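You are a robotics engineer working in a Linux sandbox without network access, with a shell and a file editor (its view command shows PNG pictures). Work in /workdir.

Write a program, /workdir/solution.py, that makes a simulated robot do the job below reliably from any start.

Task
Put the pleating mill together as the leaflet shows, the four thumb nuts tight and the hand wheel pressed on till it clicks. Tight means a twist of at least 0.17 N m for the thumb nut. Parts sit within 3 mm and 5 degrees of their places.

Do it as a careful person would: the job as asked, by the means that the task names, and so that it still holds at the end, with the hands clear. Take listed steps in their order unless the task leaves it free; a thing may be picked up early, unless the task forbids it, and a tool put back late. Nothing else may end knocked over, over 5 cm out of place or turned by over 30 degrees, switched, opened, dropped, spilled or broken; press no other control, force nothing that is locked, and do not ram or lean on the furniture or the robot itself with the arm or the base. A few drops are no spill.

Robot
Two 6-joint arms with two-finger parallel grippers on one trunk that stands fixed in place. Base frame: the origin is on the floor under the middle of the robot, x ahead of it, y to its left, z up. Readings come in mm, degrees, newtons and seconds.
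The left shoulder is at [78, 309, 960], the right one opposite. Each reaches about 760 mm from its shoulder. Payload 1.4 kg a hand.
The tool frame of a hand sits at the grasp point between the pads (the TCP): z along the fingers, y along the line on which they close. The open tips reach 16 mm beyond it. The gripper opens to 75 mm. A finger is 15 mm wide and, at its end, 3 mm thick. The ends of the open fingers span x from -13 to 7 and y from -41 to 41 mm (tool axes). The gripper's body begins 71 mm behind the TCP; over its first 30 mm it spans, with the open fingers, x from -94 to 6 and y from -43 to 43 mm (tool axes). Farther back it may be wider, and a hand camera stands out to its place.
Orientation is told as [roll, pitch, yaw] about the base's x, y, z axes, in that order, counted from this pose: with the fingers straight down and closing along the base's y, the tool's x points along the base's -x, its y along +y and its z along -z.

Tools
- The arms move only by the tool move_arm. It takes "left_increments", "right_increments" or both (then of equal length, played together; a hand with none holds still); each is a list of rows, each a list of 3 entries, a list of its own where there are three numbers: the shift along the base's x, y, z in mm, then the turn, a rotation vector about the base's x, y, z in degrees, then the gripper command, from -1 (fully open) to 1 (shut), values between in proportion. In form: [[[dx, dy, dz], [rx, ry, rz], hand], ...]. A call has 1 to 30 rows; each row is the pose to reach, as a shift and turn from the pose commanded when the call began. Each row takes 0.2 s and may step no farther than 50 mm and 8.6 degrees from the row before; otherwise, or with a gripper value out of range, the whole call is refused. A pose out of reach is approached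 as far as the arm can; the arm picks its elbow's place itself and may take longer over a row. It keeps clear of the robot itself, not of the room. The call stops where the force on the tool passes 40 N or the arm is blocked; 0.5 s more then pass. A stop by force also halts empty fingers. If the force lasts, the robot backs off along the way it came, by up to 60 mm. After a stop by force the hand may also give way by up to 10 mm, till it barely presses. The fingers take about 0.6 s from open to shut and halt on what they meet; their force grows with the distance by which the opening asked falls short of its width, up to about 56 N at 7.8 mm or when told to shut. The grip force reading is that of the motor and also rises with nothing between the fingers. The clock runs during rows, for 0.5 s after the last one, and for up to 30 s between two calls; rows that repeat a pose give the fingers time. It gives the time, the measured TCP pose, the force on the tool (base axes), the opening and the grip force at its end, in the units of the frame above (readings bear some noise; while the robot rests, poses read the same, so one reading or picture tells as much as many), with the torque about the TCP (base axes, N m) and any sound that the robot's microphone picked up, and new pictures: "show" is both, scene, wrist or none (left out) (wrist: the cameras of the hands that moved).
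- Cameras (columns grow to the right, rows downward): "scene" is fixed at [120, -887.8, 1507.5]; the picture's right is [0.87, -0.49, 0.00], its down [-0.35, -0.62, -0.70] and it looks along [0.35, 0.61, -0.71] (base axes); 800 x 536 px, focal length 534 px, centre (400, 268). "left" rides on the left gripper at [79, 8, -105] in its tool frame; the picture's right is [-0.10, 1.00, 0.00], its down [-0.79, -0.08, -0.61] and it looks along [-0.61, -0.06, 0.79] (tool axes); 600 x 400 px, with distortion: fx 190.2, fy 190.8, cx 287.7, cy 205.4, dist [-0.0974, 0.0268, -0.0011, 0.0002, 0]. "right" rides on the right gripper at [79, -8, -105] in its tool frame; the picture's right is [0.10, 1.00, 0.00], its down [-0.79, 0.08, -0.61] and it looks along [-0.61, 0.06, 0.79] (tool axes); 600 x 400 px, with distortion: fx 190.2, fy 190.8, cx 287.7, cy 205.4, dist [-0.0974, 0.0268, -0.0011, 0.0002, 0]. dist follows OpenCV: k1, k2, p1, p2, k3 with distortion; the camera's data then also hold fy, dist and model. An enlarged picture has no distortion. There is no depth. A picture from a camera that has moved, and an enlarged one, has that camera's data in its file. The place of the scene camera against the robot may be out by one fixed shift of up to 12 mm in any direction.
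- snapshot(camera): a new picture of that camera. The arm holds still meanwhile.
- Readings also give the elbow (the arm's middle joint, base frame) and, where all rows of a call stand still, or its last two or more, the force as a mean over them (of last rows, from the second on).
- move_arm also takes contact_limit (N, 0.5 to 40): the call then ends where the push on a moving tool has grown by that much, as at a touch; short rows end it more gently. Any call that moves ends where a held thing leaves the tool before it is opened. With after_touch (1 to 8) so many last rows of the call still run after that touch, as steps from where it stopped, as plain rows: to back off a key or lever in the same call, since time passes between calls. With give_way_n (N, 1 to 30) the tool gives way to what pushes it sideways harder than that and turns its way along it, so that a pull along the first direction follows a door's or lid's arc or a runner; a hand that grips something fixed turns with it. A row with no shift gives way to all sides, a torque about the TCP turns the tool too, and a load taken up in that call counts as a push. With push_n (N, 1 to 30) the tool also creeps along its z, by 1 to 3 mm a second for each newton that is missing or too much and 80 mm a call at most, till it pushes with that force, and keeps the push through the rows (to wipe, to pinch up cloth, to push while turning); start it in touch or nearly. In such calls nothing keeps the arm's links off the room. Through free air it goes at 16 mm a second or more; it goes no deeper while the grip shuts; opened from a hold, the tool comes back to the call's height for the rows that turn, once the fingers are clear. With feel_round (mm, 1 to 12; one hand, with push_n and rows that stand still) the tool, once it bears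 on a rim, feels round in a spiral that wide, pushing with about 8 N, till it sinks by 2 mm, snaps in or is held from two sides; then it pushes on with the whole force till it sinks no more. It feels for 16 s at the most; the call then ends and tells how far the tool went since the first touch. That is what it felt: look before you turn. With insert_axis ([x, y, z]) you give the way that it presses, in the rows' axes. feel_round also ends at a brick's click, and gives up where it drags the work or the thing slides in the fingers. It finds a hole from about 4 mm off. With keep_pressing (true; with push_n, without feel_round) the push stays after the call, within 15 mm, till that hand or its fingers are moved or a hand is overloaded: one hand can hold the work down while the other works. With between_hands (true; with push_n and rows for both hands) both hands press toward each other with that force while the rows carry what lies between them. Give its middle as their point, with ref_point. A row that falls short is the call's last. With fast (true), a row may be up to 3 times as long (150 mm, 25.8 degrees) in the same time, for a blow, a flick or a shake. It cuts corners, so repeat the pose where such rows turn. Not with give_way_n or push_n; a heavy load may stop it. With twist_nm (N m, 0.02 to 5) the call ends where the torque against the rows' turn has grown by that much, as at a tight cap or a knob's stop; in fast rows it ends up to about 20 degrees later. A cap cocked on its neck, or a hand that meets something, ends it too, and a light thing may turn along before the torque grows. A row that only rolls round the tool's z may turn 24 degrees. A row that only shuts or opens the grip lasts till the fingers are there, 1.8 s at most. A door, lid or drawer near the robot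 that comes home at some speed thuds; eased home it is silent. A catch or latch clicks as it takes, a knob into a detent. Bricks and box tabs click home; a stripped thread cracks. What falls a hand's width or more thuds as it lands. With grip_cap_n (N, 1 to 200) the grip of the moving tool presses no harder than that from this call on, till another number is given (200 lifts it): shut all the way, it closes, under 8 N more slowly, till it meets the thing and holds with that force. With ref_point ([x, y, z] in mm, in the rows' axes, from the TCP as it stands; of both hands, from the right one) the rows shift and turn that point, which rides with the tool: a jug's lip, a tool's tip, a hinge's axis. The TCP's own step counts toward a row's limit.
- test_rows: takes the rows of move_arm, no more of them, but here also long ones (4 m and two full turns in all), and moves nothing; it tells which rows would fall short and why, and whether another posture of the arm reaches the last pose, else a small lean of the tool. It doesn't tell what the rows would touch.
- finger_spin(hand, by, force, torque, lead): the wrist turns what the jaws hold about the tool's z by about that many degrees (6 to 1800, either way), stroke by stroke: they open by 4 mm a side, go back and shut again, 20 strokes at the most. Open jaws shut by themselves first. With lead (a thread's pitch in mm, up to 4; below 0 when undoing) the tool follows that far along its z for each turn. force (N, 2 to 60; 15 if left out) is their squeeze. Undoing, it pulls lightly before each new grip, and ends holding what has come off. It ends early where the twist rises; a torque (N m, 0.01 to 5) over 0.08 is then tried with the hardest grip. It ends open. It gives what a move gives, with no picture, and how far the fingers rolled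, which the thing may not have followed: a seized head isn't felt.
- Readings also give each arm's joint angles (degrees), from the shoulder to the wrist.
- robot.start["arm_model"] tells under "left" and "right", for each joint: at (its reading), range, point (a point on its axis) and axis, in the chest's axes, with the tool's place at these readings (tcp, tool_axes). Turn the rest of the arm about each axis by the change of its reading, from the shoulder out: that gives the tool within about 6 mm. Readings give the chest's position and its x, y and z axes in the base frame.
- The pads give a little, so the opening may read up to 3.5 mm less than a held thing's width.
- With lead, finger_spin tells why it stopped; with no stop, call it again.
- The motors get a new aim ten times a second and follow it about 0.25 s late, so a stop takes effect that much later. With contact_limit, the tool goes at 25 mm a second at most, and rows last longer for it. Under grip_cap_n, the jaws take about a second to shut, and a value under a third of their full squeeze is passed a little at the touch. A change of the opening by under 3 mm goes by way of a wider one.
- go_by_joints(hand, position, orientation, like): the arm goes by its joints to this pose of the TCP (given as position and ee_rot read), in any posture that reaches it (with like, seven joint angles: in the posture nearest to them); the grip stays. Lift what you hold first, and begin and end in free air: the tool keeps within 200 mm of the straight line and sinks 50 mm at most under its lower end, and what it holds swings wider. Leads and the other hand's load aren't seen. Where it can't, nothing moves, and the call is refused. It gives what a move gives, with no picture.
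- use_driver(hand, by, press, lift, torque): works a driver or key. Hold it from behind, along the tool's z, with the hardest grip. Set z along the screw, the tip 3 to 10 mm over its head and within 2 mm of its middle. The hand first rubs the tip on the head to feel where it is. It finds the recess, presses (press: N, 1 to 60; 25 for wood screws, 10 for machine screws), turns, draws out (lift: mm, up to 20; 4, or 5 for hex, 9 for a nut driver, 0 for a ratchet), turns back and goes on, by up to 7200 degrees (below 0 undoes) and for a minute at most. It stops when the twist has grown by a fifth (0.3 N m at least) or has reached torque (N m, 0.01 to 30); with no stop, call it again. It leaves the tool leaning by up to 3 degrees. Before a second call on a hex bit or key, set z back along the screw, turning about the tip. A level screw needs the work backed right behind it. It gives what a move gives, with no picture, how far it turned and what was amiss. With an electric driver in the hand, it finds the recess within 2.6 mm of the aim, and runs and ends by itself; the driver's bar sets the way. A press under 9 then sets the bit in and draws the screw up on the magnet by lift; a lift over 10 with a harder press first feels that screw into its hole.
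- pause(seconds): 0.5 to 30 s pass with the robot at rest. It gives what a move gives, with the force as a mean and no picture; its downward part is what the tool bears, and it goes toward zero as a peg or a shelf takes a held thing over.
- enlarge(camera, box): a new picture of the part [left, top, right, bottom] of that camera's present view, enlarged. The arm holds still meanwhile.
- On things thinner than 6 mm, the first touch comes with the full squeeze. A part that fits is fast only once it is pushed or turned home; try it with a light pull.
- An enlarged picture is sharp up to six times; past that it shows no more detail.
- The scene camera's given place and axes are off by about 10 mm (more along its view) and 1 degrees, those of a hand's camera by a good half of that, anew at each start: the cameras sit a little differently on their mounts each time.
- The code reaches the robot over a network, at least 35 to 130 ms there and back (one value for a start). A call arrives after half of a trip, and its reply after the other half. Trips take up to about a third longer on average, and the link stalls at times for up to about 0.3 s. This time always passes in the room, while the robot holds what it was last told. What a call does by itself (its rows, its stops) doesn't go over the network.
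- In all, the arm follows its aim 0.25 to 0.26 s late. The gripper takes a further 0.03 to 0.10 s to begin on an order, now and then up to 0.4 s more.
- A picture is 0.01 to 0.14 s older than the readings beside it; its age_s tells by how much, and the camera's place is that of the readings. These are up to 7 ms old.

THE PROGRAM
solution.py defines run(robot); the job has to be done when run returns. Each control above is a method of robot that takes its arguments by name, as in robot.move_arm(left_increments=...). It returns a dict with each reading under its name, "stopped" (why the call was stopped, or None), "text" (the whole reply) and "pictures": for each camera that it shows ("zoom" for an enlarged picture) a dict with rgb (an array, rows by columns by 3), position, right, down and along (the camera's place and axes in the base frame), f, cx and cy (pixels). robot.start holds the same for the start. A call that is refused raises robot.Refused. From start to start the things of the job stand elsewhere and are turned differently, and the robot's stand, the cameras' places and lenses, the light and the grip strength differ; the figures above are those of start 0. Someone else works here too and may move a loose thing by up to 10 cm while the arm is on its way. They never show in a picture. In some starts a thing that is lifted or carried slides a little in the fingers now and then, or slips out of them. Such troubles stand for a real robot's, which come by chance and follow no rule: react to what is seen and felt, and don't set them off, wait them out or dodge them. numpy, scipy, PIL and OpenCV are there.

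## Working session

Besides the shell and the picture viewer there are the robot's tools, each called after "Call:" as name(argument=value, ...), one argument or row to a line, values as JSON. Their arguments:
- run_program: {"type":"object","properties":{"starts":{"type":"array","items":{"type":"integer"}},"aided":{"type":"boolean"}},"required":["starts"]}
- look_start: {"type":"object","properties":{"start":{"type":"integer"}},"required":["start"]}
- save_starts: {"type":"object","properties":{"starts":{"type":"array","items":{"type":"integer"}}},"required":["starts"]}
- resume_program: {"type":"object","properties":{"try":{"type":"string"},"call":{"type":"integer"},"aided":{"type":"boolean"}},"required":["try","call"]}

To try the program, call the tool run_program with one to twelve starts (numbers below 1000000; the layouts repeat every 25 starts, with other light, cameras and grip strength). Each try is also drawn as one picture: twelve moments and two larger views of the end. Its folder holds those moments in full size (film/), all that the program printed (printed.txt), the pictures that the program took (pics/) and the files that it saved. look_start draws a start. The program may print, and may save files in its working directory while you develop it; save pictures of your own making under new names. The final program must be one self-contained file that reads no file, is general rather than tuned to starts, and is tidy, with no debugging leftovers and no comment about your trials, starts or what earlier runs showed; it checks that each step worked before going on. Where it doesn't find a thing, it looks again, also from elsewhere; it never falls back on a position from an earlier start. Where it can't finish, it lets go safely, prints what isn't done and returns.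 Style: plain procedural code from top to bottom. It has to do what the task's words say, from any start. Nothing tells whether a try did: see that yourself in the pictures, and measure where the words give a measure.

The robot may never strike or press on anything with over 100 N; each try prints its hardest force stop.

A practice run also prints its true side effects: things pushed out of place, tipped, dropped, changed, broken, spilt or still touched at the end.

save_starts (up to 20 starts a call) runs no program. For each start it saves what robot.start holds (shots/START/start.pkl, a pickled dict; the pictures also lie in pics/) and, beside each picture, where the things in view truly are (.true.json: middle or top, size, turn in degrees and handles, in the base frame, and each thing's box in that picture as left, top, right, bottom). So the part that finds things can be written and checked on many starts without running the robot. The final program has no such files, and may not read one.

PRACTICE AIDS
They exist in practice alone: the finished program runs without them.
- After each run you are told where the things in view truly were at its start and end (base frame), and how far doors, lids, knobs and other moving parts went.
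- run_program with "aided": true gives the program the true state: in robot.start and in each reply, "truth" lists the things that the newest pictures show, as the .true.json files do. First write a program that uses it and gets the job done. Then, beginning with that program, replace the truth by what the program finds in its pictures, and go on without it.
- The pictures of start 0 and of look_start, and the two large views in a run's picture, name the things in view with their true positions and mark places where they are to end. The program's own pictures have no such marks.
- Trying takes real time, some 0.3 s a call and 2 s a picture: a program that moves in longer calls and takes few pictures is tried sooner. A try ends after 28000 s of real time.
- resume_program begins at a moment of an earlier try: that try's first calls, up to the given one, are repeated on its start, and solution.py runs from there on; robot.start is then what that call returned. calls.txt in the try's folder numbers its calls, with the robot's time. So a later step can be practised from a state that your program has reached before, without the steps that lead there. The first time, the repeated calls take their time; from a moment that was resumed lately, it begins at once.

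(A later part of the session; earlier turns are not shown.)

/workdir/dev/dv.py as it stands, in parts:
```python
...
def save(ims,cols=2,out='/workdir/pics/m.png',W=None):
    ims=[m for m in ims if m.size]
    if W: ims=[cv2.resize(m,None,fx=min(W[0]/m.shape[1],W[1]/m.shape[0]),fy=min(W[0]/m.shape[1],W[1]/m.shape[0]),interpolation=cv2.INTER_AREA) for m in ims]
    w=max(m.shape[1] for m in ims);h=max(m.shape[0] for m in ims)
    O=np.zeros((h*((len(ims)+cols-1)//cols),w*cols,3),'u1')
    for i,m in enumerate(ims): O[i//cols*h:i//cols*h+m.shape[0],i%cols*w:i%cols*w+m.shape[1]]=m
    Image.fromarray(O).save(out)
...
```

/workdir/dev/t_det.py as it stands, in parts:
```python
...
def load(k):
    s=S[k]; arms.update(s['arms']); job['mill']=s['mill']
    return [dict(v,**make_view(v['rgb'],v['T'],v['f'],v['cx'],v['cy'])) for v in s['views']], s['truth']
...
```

View /workdir/tail047_356.png

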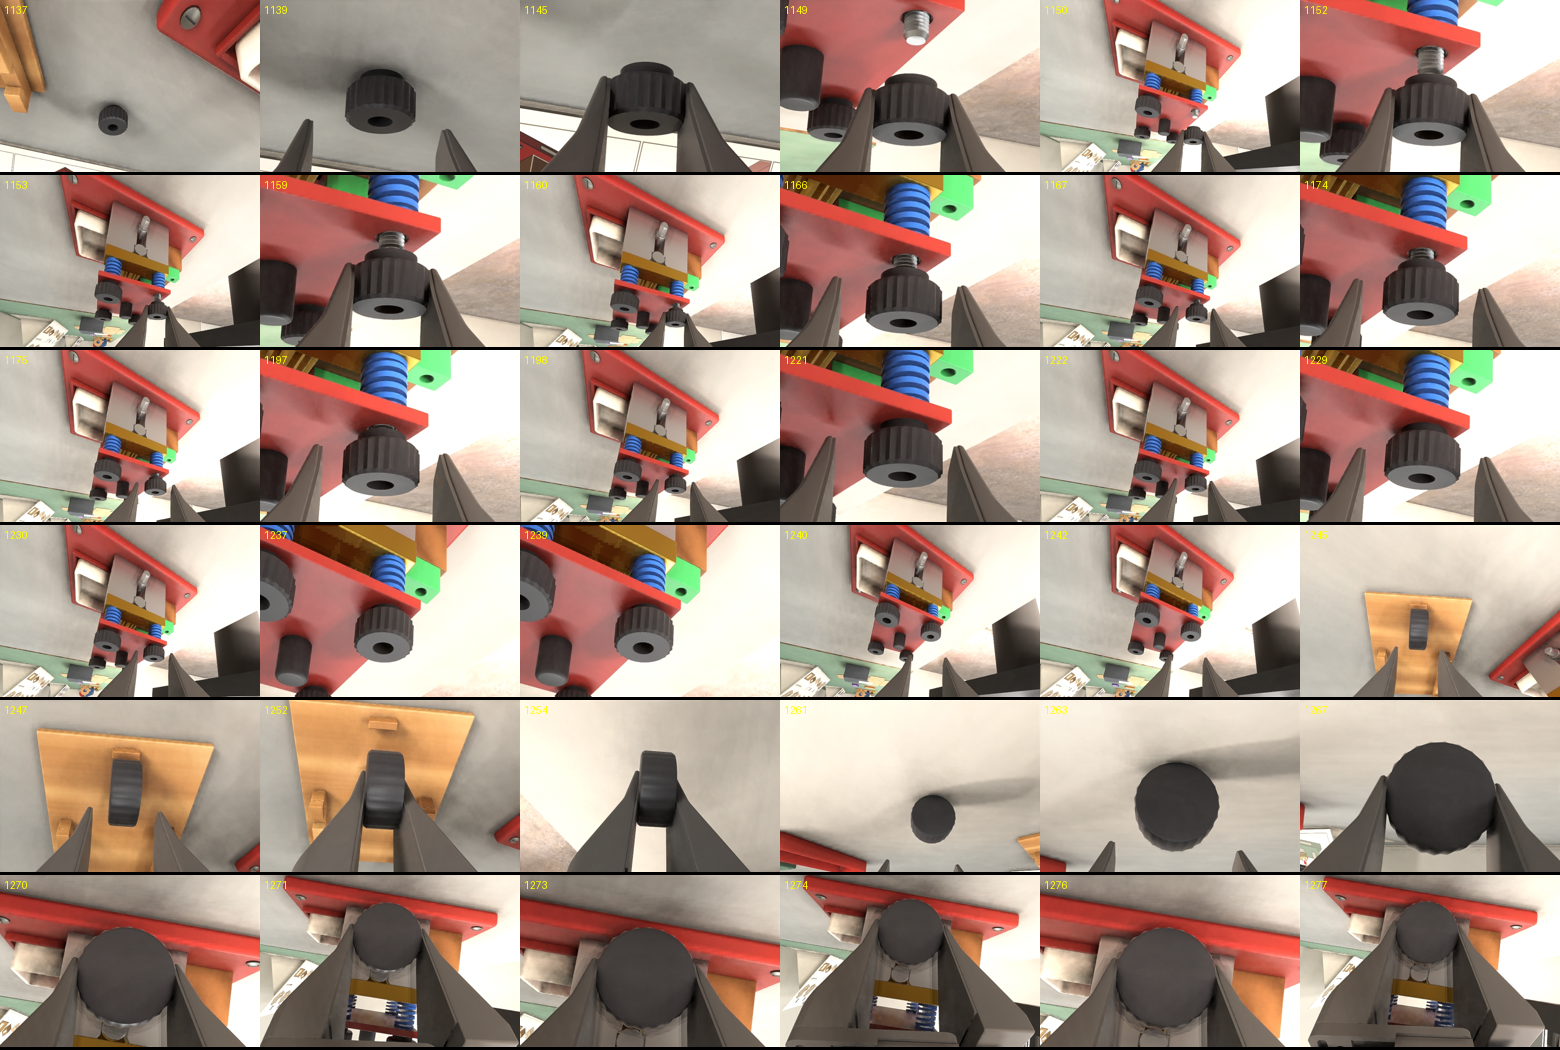

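View /workdir/tail047_359.png

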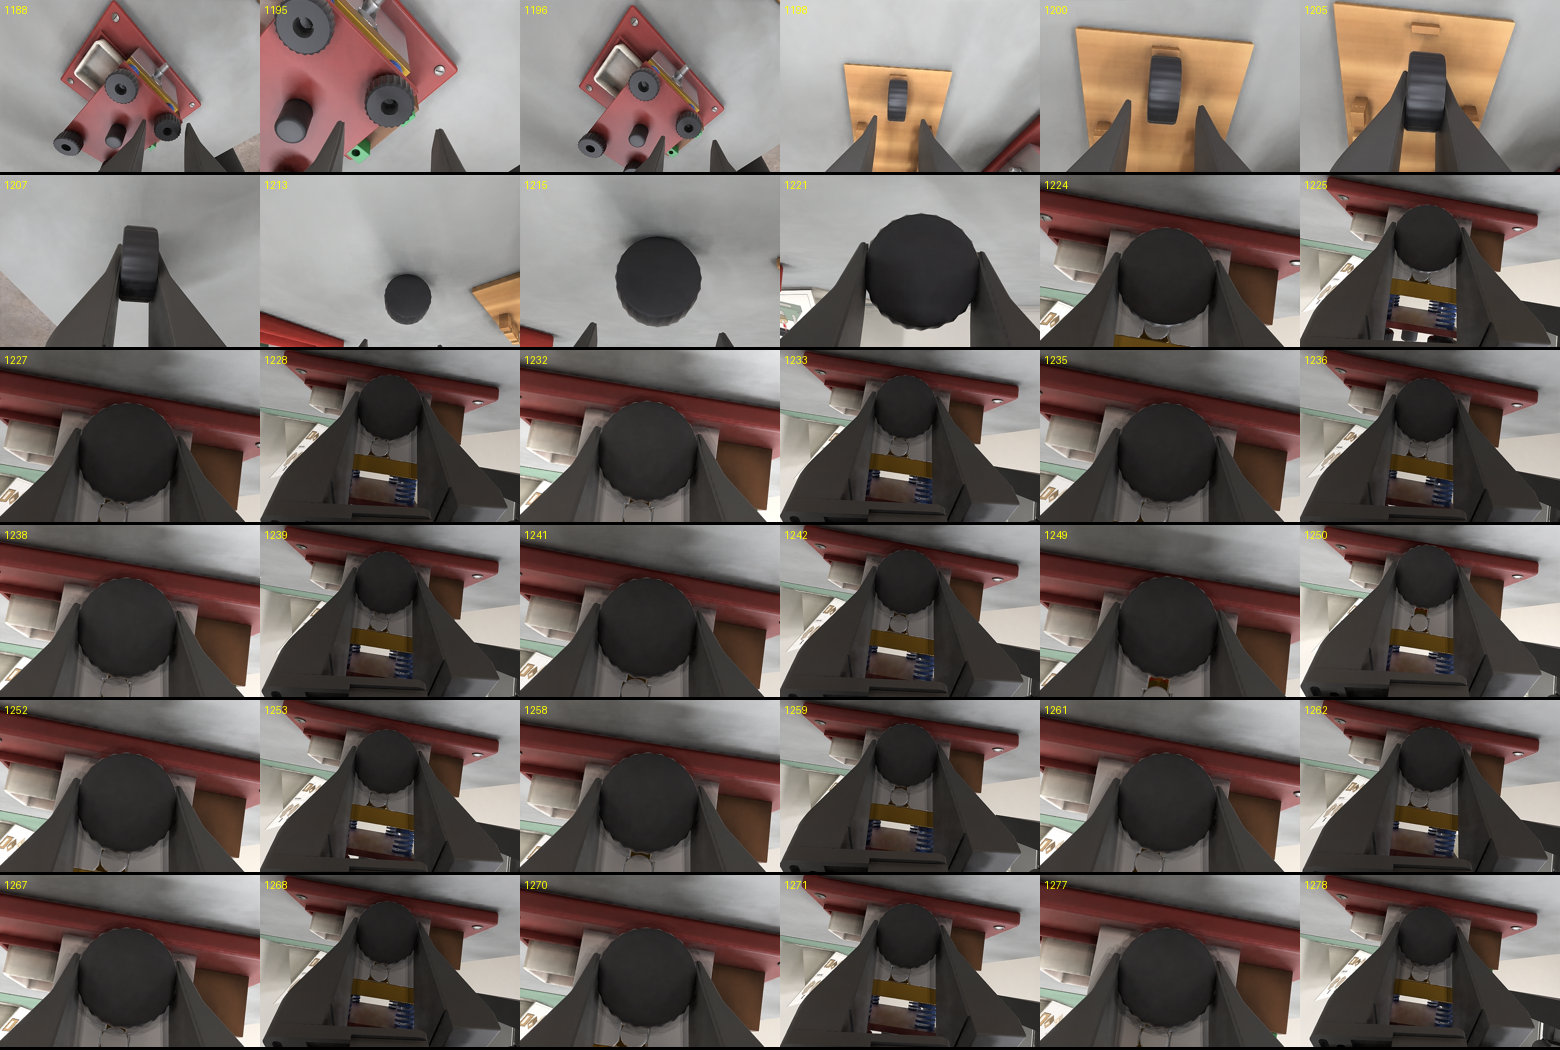

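```bash
cd /workdir; sed -n 757,798p solution.py; sed -n 1150,1154p solution.py; sed -n 1196,1229p solution.py; sed -n 1751,1920p solution.py; sed -n 2133,2174p solution.py; sed -n 2343,2459p solution.py
```

```text
def refresh(view):
    """Places a view by the present calibration."""
    tool = true_pose(view['by'], view['joints'])
    view.update(tool=tool, T=tool @ camera_mount(view['by']), hand=finger_things(tool, view['opening']) + [(GRIPPER_BODY, tool)])
    return view


def enlarged(hand, box):
    reply = job['robot'].enlarge(camera=hand, box=[int(round(edge)) for edge in box])
    picture, arm = reply['pictures']['zoom'], arms[hand]
    view = make_view(picture['rgb'], None, picture['f'], picture['cx'], picture['cy'])
    drift = distance(picture_pose(picture) @ inv(arm['mount']), chain(hand, arm['read'])[0])[0]
    view.update(by=hand, joints=arm['read'], opening=opening_of(hand), drift=drift)
    return refresh(view)


def steady_view(hand, box):
    view = enlarged(hand, box)
    if view['drift'] > 2.5:
        wait(0.8)
        view = enlarged(hand, box)
    return view


def look(hand, points, margin=6):
    """An enlarged picture from the hand's camera that shows these points."""
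    lens = arms[hand]['lens']
    c = apply(inv(tool_pose(hand) @ camera_mount(hand)), points)
    xy = np.clip(c[:, :2] / np.maximum(c[:, 2:], 5), -1.5, 1.5)
    r2 = np.sum(xy ** 2, 1, keepdims=True)
    pixels = xy * (1 + lens['dist'][0] * r2 + lens['dist'][1] * r2 ** 2) * lens['f'] + [lens['cx'], lens['cy']]
    size = np.array(lens['rgb'].shape[1::-1], float)
    half = size / 2 * np.clip(np.max((np.ptp(pixels, axis=0) + 2 * margin) / size), 1 / 6, 0.62)
    middle = np.clip((pixels.min(0) + pixels.max(0)) / 2, half, size - half)
    return steady_view(hand, np.r_[middle - half, middle + half])


def look_wide(hand):
    """The part of the camera's view that lies before the finger tips."""
    lens = arms[hand]['lens']
    return steady_view(hand, np.array([-0.79, -1, 0.79, 0.05]) * lens['f'] + [lens['cx'], lens['cy']] * 2)

def look_at(hand, kind, T, around=14):
    corners = apply(T, SHAPES[kind]['corners'])
    return look(hand, box_corners(corners.min(0) - [around, around, 0], corners.max(0) + [around, around, 0]))


def find_in_view(hand, fallen):
    view = look_wide(hand)
    for kind in KINDS:
        if kind in missing_kinds() and (fallen or kind not in ON_RACK):
            found = [search_rests(view, kind, p, fallen) for p in places_of(view, kind, fallen)]
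            for T, score in sorted(found, key=lambda one: -one[1]):
                if score > 0.18 and kind in missing_kinds() and not is_taken(kind, T):
                    confirm(hand, kind, T, fallen)


def survey(fallen, near=None):
    """Looks over the table till every part is found, first where one was last known to be."""
    stops = [(hand, pose([x, y, 985], tool_turn(0, tilt))) for hand, x, y, tilt in SURVEY]
    job.update(doubtful=[], tried=[])
    if near is not None:
        hand = min(HANDS, key=lambda hand: norm(arm_axis(hand)[:2] - near[:2]))
        poses = viewpoints(hand, np.r_[near[:2], TABLE], (290, 340, 400), (0, 12, 24, 36, 48))
        stops.sort(key=lambda stop: norm(apply(stop[1], [-40, 0, 240])[:2] - near[:2]))
        stops = [(hand, T) for T in poses[np.argsort(tilt_of(poses) + 0.2 * poses[:, 2, 3] + 20 * poses[:, 0, 0])[:1]]] + stops
    for hand, T in stops:
        if missing_kinds():
            travel(hand, T, FULL_OPENING)
            wait(0.5)
            find_in_view(hand, fallen)


# ---------------------------------------------------------------- keeping clear of things

MAP_CORNER, MAP_SIZE = np.array([120, -850]), np.array([760, 1450])
MARGINS = (1.5, 3, 5, 8, 12)
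CRUISE, OVER_TABLE = TABLE + 72, 2.4
ROBOT_STAND = box_corners([100, -430, 0], [160, 430, 862])


def forget(thing):
    job['last seen'] = thing['T'][:3, 3]
    job['things'] = [other for other in job['things'] if other is not thing]


def recheck(view, thing, reach):
    """Brings a loose part's pose up to date, or forgets the part if it is gone. Gives how far it lay from where it was expected."""
    others, before = solids(others_than(thing)), thing['T']
    if share_in_sight(view, SHAPES[thing['kind']], before, others) < 0.5:
        return 0
    T, score = search_near(view, thing['kind'], before, others, reach)
    if score < (0.23 if reach > 6 else 0.12):
        forget(thing)
        return np.inf
    thing['T'] = T
    return norm(corners_of(thing) - apply(before, SHAPES[thing['kind']]['corners'])).max()


def is_clear(hand, T, opening, things, floor=TABLE):
    return room_to_move(hand, T) > -3 and headroom(T, hand_points(hand, opening), height_maps(things), floor=floor)[0, 0] > -1


def way_out(T):
    """The steepest direction along the pads."""
    return unit(np.array([0, 0, 1]) - T[2, 1] * T[:3, 1])


def is_holding(hand):
    held = arms[hand]['held']
    return held is not None and max(held['width'] - 5, 0.7) < opening_of(hand) < held['width'] + 4


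def held_solid(hand):
    held = arms[hand]['held']
    return SHAPES[held['kind']], tool_pose(hand) @ held['grip']


def held_pose(view, held, reach, fall=0):
    """How the part sits between the pads, sought within reach of where it was and that much farther down, and the share of its edges seen there."""
    shape, tool, others = SHAPES[held['kind']], view['tool'], solids(others_than())
    T, R = tool @ held['grip'], np.kron(np.eye(2), held['grip'][:3, :3])
    swivel = 0.0 if held['kind'] == 'hand wheel' and reach < 5 else 1.0
    spread = [reach, 0.4, reach, 1, 0.2 + 1.3 * reach * swivel, 1] if reach else [0.7, 0.2, 0.7, 0.3, 0.1 + swivel, 0.3]
    if reach:
        poses = [tool @ pose([0, 0, 6], ry(angle)) @ pose([0, 0, -6]) @ held['grip'] for angle in span(0.37 * reach ** 2 * swivel, 3)]
        moves = grid(span(reach, 1.0), np.arange(-reach - fall, reach + 1)) @ [np.cross(tool[:3, 1], way_out(tool)), way_out(tool)]
        T, _ = best_match(view, shape, poses, moves, others, slack=3)
    prior = shifted(tool @ held['grip'], way_out(tool) * min((T - tool @ held['grip'])[:3, 3] @ way_out(tool) + reach, 0))
    T, share, _ = fit_shape([view], shape, T, R.T @ np.diag(1 / np.square(spread)) @ R, others, (7, 6, 5, 4, 3, 2.5, 2, 2), prior)
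    return inv(tool) @ T, share


def fit_held(hand, view):
    """Brings the held part's place in the hand up to date, and tells whether it was seen.

    It is also sought lower down, and farther off if it fits worse than before; the more it would have moved, the better it has to fit there."""
    held = arms[hand]['held']
    grip, share = held_pose(view, held, 0 if held['share'] else 4)
    for reach, fall, usual in ((4, 0, 0.8), (4, 26, 0), (10, 0, 0.7)):
        if fall or share < max(usual * held['share'], 0.3):
            other, better = held_pose(view, held, reach, fall)
            if better > share + max(0.06, *np.multiply(distance(other, held['grip']), [0.006, 0.012])):
                grip, share = other, better
    if share > 0.2:
        held.update(grip=grip, share=max(share, 0.9 * held['share']))
    return share > 0.2


def look_at_held(hand):
    return look_at(hand, arms[hand]['held']['kind'], held_solid(hand)[1], 8)


def pick(plan):
    """Takes up the part as planned. Gives False where things are not as expected, so that it is planned anew.

    A part that has slid far down in the fingers is put back."""
    hand, thing, opening = plan['hand'], plan['thing'], plan['openings'][0]
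    relative = inv(thing['T']) @ plan['tools'][0]
    if travel(hand, raised(hand, plan['tools'][0], 50), opening):
        return False
    let_arm_rest(hand)
    view = look_at(hand, thing['kind'], thing['T'], 40)
    if recheck(view, thing, 12) > 14:
        return False
    for other in others_than(thing):
        if other['state'] == 'loose' and norm(other['T'][:2, 3] - thing['T'][:2, 3]) < 70:
            recheck(view, other, 12)
    T = thing['T'] @ relative
    if not is_clear(hand, T, opening, others_than(thing), table_under(thing)):
        return False
    near = shifted(T, 10 * way_out(T))
    above = inv(thing['T']) @ raised(hand, near, max(corners_of(thing)[:, 2].max() + 19 - near[2, 3], 1))
    near = inv(thing['T']) @ near
    if come_down(hand, thing['T'] @ above, 9) or recheck(look_at(hand, thing['kind'], thing['T']), thing, 4) > 6:
        return False
    if miss_of(hand, thing['T'] @ above) > 0.9 and come_down(hand, thing['T'] @ above, 0.9):
        return False
    T = thing['T'] @ relative
    stopped = move(hand, [thing['T'] @ near, T], 6)
    if not stopped:
        set_opening(hand, plan['width'] - 11)
        grip = inv(plan['grasp']) if plan.get('askew') else inv(tool_pose(hand)) @ T @ inv(plan['grasp'])
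        grip = pose(grip[:3, 3] * [1, 0, 1] + inv(plan['grasp'])[:3, 3] * [0, 1, 0], plan['grasp'][:3, :3].T)
        arms[hand]['held'] = thing
        thing.update(state='held', grip=grip, planned=grip, width=plan['width'], share=0)
    if stopped or not is_holding(hand):
        let_go(hand, opening, 'loose')
        return False
    T, weight = tool_pose(hand), np.array([0, 0, -WEIGHTS.get(thing['kind'], 0.0)])
    follow(hand, [T] + straight(T, raised(hand, T, 28), 9), load=(weight, apply(grip, SHAPES[thing['kind']]['corners'].mean(0))))
    if not is_holding(hand) or not fit_held(hand, look_at_held(hand)):
        return False
    slide = corners_of(dict(thing, T=tool_pose(hand) @ grip))[:, 2].min() - corners_of(dict(thing, T=held_solid(hand)[1]))[:, 2].min()
    if slide > 9:
        sink(hand, min(T[2, 3] + slide, tool_pose(hand)[2, 3]), 2.5)
        let_go(hand, opening, 'loose')
        thing['T'] = T @ grip
    return slide <= 9


def let_go(hand, opening, state):
    """Opens the fingers and takes them up and away."""
    thing, T = arms[hand]['held'], tool_pose(hand)
    if thing is not None:
        thing.update(T=T @ thing['grip'], state=state)
    arms[hand]['held'] = None
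    follow(hand, [T] * 3, [arms[hand]['opening'], opening, opening], load=NO_LOAD)
    T = shifted(T, 12 * way_out(T))
    move(hand, [T, raised(hand, T, 25)], step=12)


def put_down(hand, T, opening):
    """Sets the held part down on the table in the pose T."""
    held = arms[hand]['held']
    if travel(hand, raised(hand, T @ inv(held['grip']), 30)) or not is_holding(hand) or not fit_held(hand, look_at_held(hand)):
        return
    goal = T @ inv(held['grip'])
    goal = shifted(goal, [0, 0, np.clip(-headroom(goal, hand_points(hand, opening), height_maps([]), floor=TABLE)[0, 0], 0, 8)])
    if room_to_move(hand, goal) < -3:
        return
    come_down(hand, shifted(goal, [0, 0, 6]), 9)
    sink(hand, goal[2, 3], 2.5)
    let_go(hand, opening, 'loose')
    held.update(T=settled(held['kind'], pose([*held['T'][:2, 3], T[2, 3]], T[:3, :3])), relays=held.get('relays', 0) + 1, shunned=[])


def set_aside(hand):
    """Frees the hand after something went amiss: what it still holds goes onto the table, and what it has lost is forgotten."""
    held = arms[hand]['held']
    wait(1.0)
    if is_holding(hand) and fit_held(hand, look_at_held(hand)):
        grasp = inv(held['grip'])[None], np.array([held['width']]), np.zeros(1)
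        sites = [table_site(held, {hand}, up) for up in [UPRIGHT] + FALLEN.get(held['kind'], [])]
        for site in [dict(pick_site(held), shunned=[])] * (held['kind'] in ON_RACK) + sites:
            plan = best_grasp(hand, grasp, [dict(site, poses=[shifted(T, [0, 0, 8]) for T in site['poses']])])
            if plan:
                put_down(hand, site['poses'][plan['choices'][0]], plan['openings'][0])
                break
    if arms[hand]['held'] is None:
        return
    if is_holding(hand):
        x, y = free_places(held, {hand})[0]
        T = pose([x, y, TABLE], tool_turn(bearing(hand, [x, y]), 20))
        travel(hand, shifted(T, [0, 0, 2 - headroom(T, load_points(hand), height_maps([]))[0, 0]]))
    else:
        arms[hand]['load'] = NO_LOAD
    let_go(hand, min(held['width'] + 14, FULL_OPENING), 'loose')
    forget(held)


def insert(hand, place):
    """Threads the held part on, lets it go and sees that it sits; if it sticks, it is rocked down."""
    held = arms[hand]['held']
    kind, seat = held['kind'], held['seat']
    mill = approach(hand, shifted(place, [0, 0, max(seat[2, 3] + ENTRIES[kind][0] - place[2, 3], 0) + 10]))
    mill = None if mill is None else thread_on(hand, place, mill)
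    if mill is None:
        return False
    for attempt in range(3):
        let_go(hand, held['opening'], 'held')
        mill, miss, share = place_in_mill(hand, held, mill)
        if share < 0.2 or attempt == 2 or miss[2] < max(5.5 if 'roller' in kind else 2.2, (held['place'] - seat)[2, 3]):
            break
        T = mill @ shifted(seat, [0, 0, miss[2]]) @ inv(held['grip'])
        come_down(hand, shifted(T, 14 * way_out(T)), 1.5)
        move(hand, [T], 6)
        set_opening(hand, held['width'] - 11)
        arms[hand]['held'] = held
        rock_down(hand, mill @ held['place'], -3, 2, 2)
    return count_as_placed(held, share)


def count_as_placed(thing, share):
    """Takes the part as placed, unless too little of it was seen in its seat and it is found on the table instead."""
    thing.update(T=job['mill'] @ thing['seat'], state='placed')
    if share < 0.2:
        forget(thing)
        survey(True, job.pop('last seen'))
        if thing['kind'] not in missing_kinds():
            return False
        job['things'].append(thing)
    return True


# ---------------------------------------------------------------- the nuts and the wheel
# The arms do not reach every post with the fingers upright, so the leaning hand swings round the nut's axis.

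NUT_TRAVEL, NUT_PITCH, NUT_OPENING, TIGHT = 6.2, 1.25, 37.0, 0.17
NUT_AIMS = [(0, 0), (0, 0), (1.3, 0), (2.3, 0), (0.7, 0.9), (0.7, -0.9), (-1.2, 0), (0, 0), (1.6, 0), (3.2, 0)]  # toward the camera, and across
WHEEL_AIMS = [(0, 1.1), (0, 2.1), (0, 0.2), (1.1, 1.5), (-1.1, 1.5), (0, 3.1), (0, 1.5), (0, -0.9), (2.1, 1.1), (-2.1, 1.1)]  # back, and up


def get_ready():
    """Finds how the cameras sit, where the mill stands, how the arms err and where the parts lie. Gives what was not found."""
    job.update(sightings=[], things=[])
    for hand, T in (('left', pose([330, 400, 960], tool_turn(10, 5))), ('right', pose([420, -110, 990], tool_turn(8, 15)))):
        views = [look_at_fingers(hand)]
        move(hand, [T], opening=22)
        arms[hand]['mount error'] = arms[hand]['errors'][10:16] = fit_camera_mount(views + [look_at_fingers(hand)])
    if not find_mill() or not calibrate_arm('right', 5):
        return ['base']
    park('right')
    if not calibrate_arm('left', 5):
        return ['base']
    arms['left']['parked'] = False
    job['things'] = [{'kind': 'base', 'T': job['mill'], 'state': 'fixed'}]
    for fallen in (False, True):
        survey(fallen)
        take_doubtful()
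    job['table'] = table_map()
    return missing_kinds()


def find_again():
    """Looks for parts that are not where they were; what stood on the rack may have gone with it."""
    if any(kind in ON_RACK for kind in missing_kinds()):
        job['things'] = [thing for thing in job['things'] if thing['kind'] != 'rack']
    survey(True, job.pop('last seen', None))
    take_doubtful()


def mount(plan, seat):
    """Puts the part that was picked up by this plan into its seat."""
    hand, thing, back = plan['hand'], plan['thing'], inv(plan['same'])
    thing.update(seat=seat, place=plan['place'], opening=plan['openings'][1], grip=thing['grip'] @ back, planned=thing['planned'] @ back)
    if thing['kind'] == 'thumb nut':
        return put_nut_on(hand, seat, plan['same'] @ plan['grasp'])
    if thing['kind'] == 'hand wheel':
        return press_wheel_on(hand, seat)
    return seat_tray(hand, plan['place']) if thing['kind'] == 'tray' else insert(hand, plan['place'])


def carry_out(plan, seat):
    """Rakes the part, or takes it to its seat or to the table, as planned; the hand ends empty. Tells whether the part is seated."""
    hand, thing = plan['hand'], plan['thing']
    if 'shift' in plan:
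        rake(plan)
        return False
    if not pick(plan):
        thing['shunned'] = thing.get('shunned', []) + [plan['tools'][0]]
        if len(thing['shunned']) > 3 and thing['state'] == 'loose':
            forget(thing)
    elif 'place' not in plan:
        put_down(hand, plan['tools'][1] @ inv(plan['grasp']), plan['openings'][1])
    elif mount(plan, seat):
        return True
    if arms[hand]['held'] is not None:
        set_aside(hand)
    return False


def bring_out():
    """Moves parts that the growing mill would shut off to open places, while it is still bare."""
    for kind, last in {kind: k for k, (kind, _) in enumerate(STEPS) if kind not in ON_RACK}.items():
        built = [{'kind': other, 'T': job['mill'] @ pose(p), 'state': 'placed'} for other, p in STEPS[:last]]
        for _ in range(5):
            if 'last seen' in job:
                find_again()
            plan = cheapest([early_plan(thing, pose(STEPS[last][1]), built) for thing in things_of(kind, 'loose')])
            if plan is None:
                break
            carry_out(plan, None)


def do_step(kind, seat):
    """Gets one part into its seat, by way of other places where need be, and anew after each mishap."""
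    placed = len(things_of(kind, 'placed'))
    for attempt in range(14):
        if 'last seen' in job or not things_of(kind, 'loose'):
            find_again()
        if not things_of(kind, 'loose') or len(things_of(kind, 'placed')) > placed:
            return False
        plan = plan_step(kind, seat)
        if plan is None or plan['cost'] > 30 + attempt:
            plan = rake_plan(things_of(kind, 'loose')) or plan
        if plan is None:
            forget(things_of(kind, 'loose')[0])
        elif carry_out(plan, seat):
            return True
    return False


def assemble():
    """Goes through the leaflet's steps in their order, and stops at one that fails."""
    while job['done'] < len(STEPS):
        kind, p = STEPS[job['done']]
        if not do_step(kind, pose(p)):
            return
        job['done'] += 1


def run(robot):
    start_arms(robot)
    job['done'] = 0
    try:
        missing = get_ready()
        if missing:
            print('Not found:', ', '.join(missing))
        if 'base' not in missing:
            bring_out()
            assemble()
            for hand in HANDS:
                park(hand)
    except robot.Refused as refusal:
        print('A call was refused:', refusal)
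    if job['done'] < len(STEPS):
        print('Not done:', ', '.join(kind for kind, _ in STEPS[job['done']:]))
    else:
        print('The mill is put together: the nuts are tight and the wheel has clicked on.')
```

```bash
cd /workdir; cat > wide047.py <<'E'
from PIL import Image, ImageDraw
import glob,os,json,numpy as np,collections
ev=[]
for d in sorted(glob.glob('runs/047_*')):
    fs=sorted(glob.glob(d+'/pics/*_zoom.json'),key=lambda f:int(os.path.basename(f).split('_')[0]))
    js=[json.load(open(f)) for f in fs]
    keys=[(j['f'],j['cx'],j['cy']) for j in js]
    c=collections.Counter(k for k in keys[:70] if 330<k[0]<460)
    top=[k for k,n in c.most_common(3) if n>=2]
    idx=[i for i,k in enumerate(keys) if k in top]
    print(d[-3:],[(k,c[k]) for k in top],idx)
E
python wide047.py
```

```text
350 [((346.0, 300.5, 376.9), 5), ((452.0, 299.2, 136.7), 4)] [0, 1, 2, 3, 4, 15, 33, 39, 45, 122]
351 [((346.0, 300.5, 376.9), 6), ((452.0, 299.2, 136.7), 4)] [0, 1, 2, 3, 4, 15, 25, 29, 33, 38, 141]
353 [((346.0, 300.5, 376.9), 6), ((452.0, 299.2, 136.7), 4)] [0, 1, 2, 3, 4, 15, 25, 30, 32, 36]
354 [((346.0, 300.5, 376.9), 7), ((452.0, 299.2, 136.7), 4)] [0, 1, 2, 3, 4, 15, 23, 25, 28, 34, 53]
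356 [((346.0, 300.5, 376.9), 6), ((452.0, 299.2, 136.7), 4)] [0, 1, 2, 3, 4, 15, 27, 30, 35, 42]
357 [((346.0, 300.5, 376.9), 6), ((452.0, 299.2, 136.7), 4)] [0, 1, 2, 3, 4, 15, 25, 33, 36, 44]
358 [((346.0, 300.5, 376.9), 6), ((452.0, 299.2, 136.7), 4)] [0, 1, 2, 3, 4, 15, 35, 39, 42, 47, 136]
359 [((346.0, 300.5, 376.9), 6), ((452.0, 299.2, 136.7), 4)] [0, 1, 2, 3, 4, 15, 35, 45, 49, 53]
360 [((346.0, 300.5, 376.9), 6), ((452.0, 299.2, 136.7), 4)] [0, 1, 2, 3, 4, 15, 26, 29, 32, 39, 141]
361 [((346.0, 300.5, 376.9), 6), ((452.0, 299.2, 136.7), 4)] [0, 1, 2, 3, 4, 15, 24, 27, 30, 38]
362 [((346.0, 300.5, 376.9), 6), ((452.0, 299.2, 136.7), 4), ((450.3, 282.0, 280.2), 2)] [0, 1, 2, 3, 4, 15, 25, 27, 30, 36, 66, 68, 217]
363 [((346.0, 300.5, 376.9), 7), ((452.0, 299.2, 136.7), 4), ((459.7, 287.1, 293.4), 2)] [0, 1, 2, 3, 4, 15, 27, 29, 33, 37, 41, 65, 67]
```

```bash
cd /workdir; cat > ev047.py <<'E'
from PIL import Image, ImageDraw
import glob,os
ev=[(350,122),(351,141),(354,53),(358,136),(360,141)]
W,H=230,155
M=Image.new('RGB',(W*7,H*2*len(ev)))
for r,(s,k) in enumerate(ev):
    fs=sorted(glob.glob('runs/047_start%d/pics/*_zoom.png'%s),key=lambda f:int(os.path.basename(f).split('_')[0]))
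    for i,f in enumerate(fs[k-8:k+6]):
        im=Image.open(f).convert('RGB'); im.thumbnail((W,H))
        ImageDraw.Draw(im).text((4,4),'%d %s%s'%(s,os.path.basename(f)[:-9],' WIDE'*(i==8)),fill=(255,255,0))
        M.paste(im,((i%7)*W,(2*r+i//7)*H))
M.save('ev047.png')
E
python ev047.py
```

```text
(no output)
```

View /workdir/ev047.png

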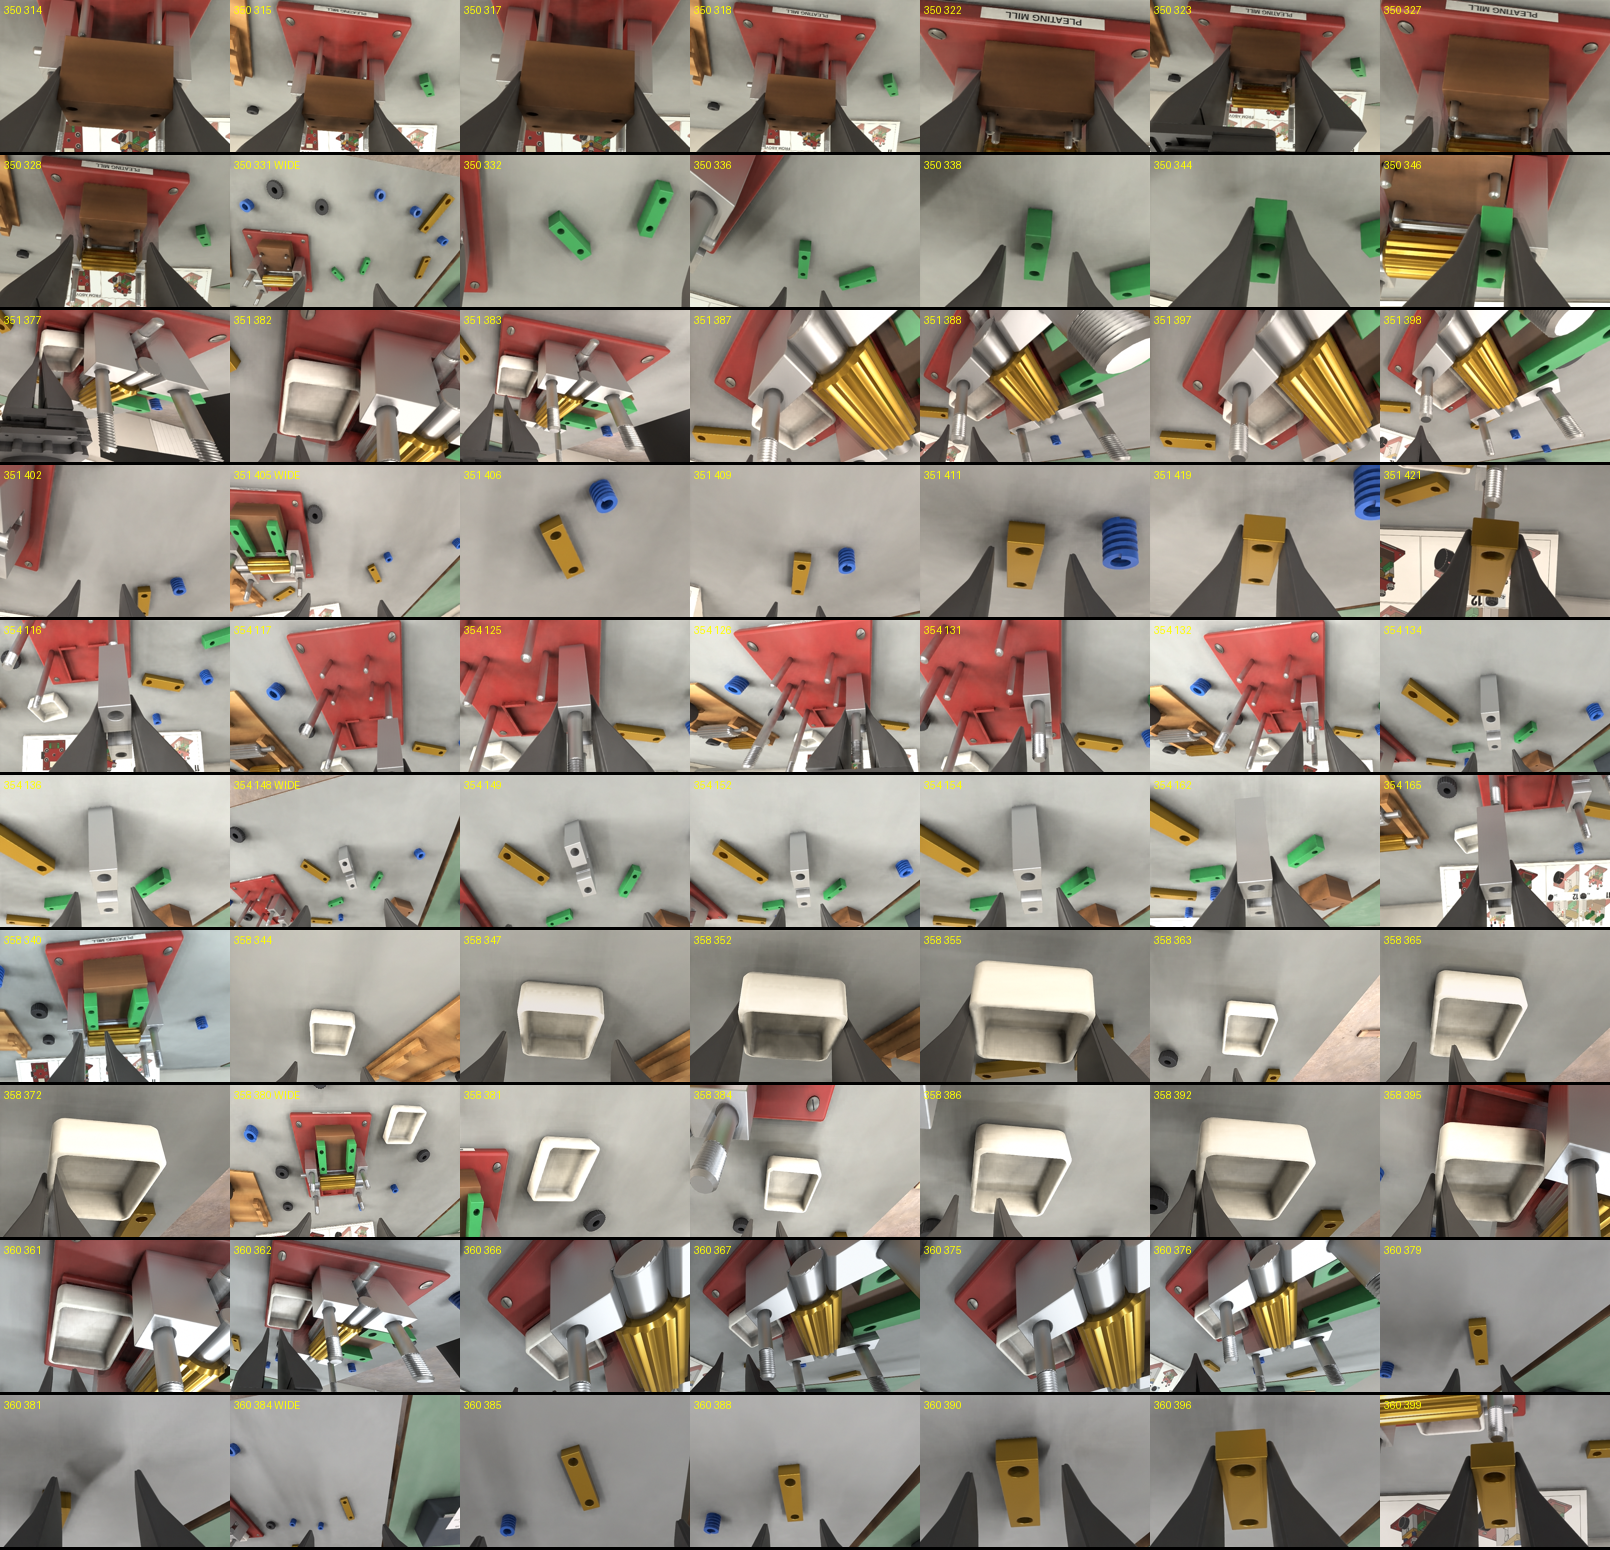

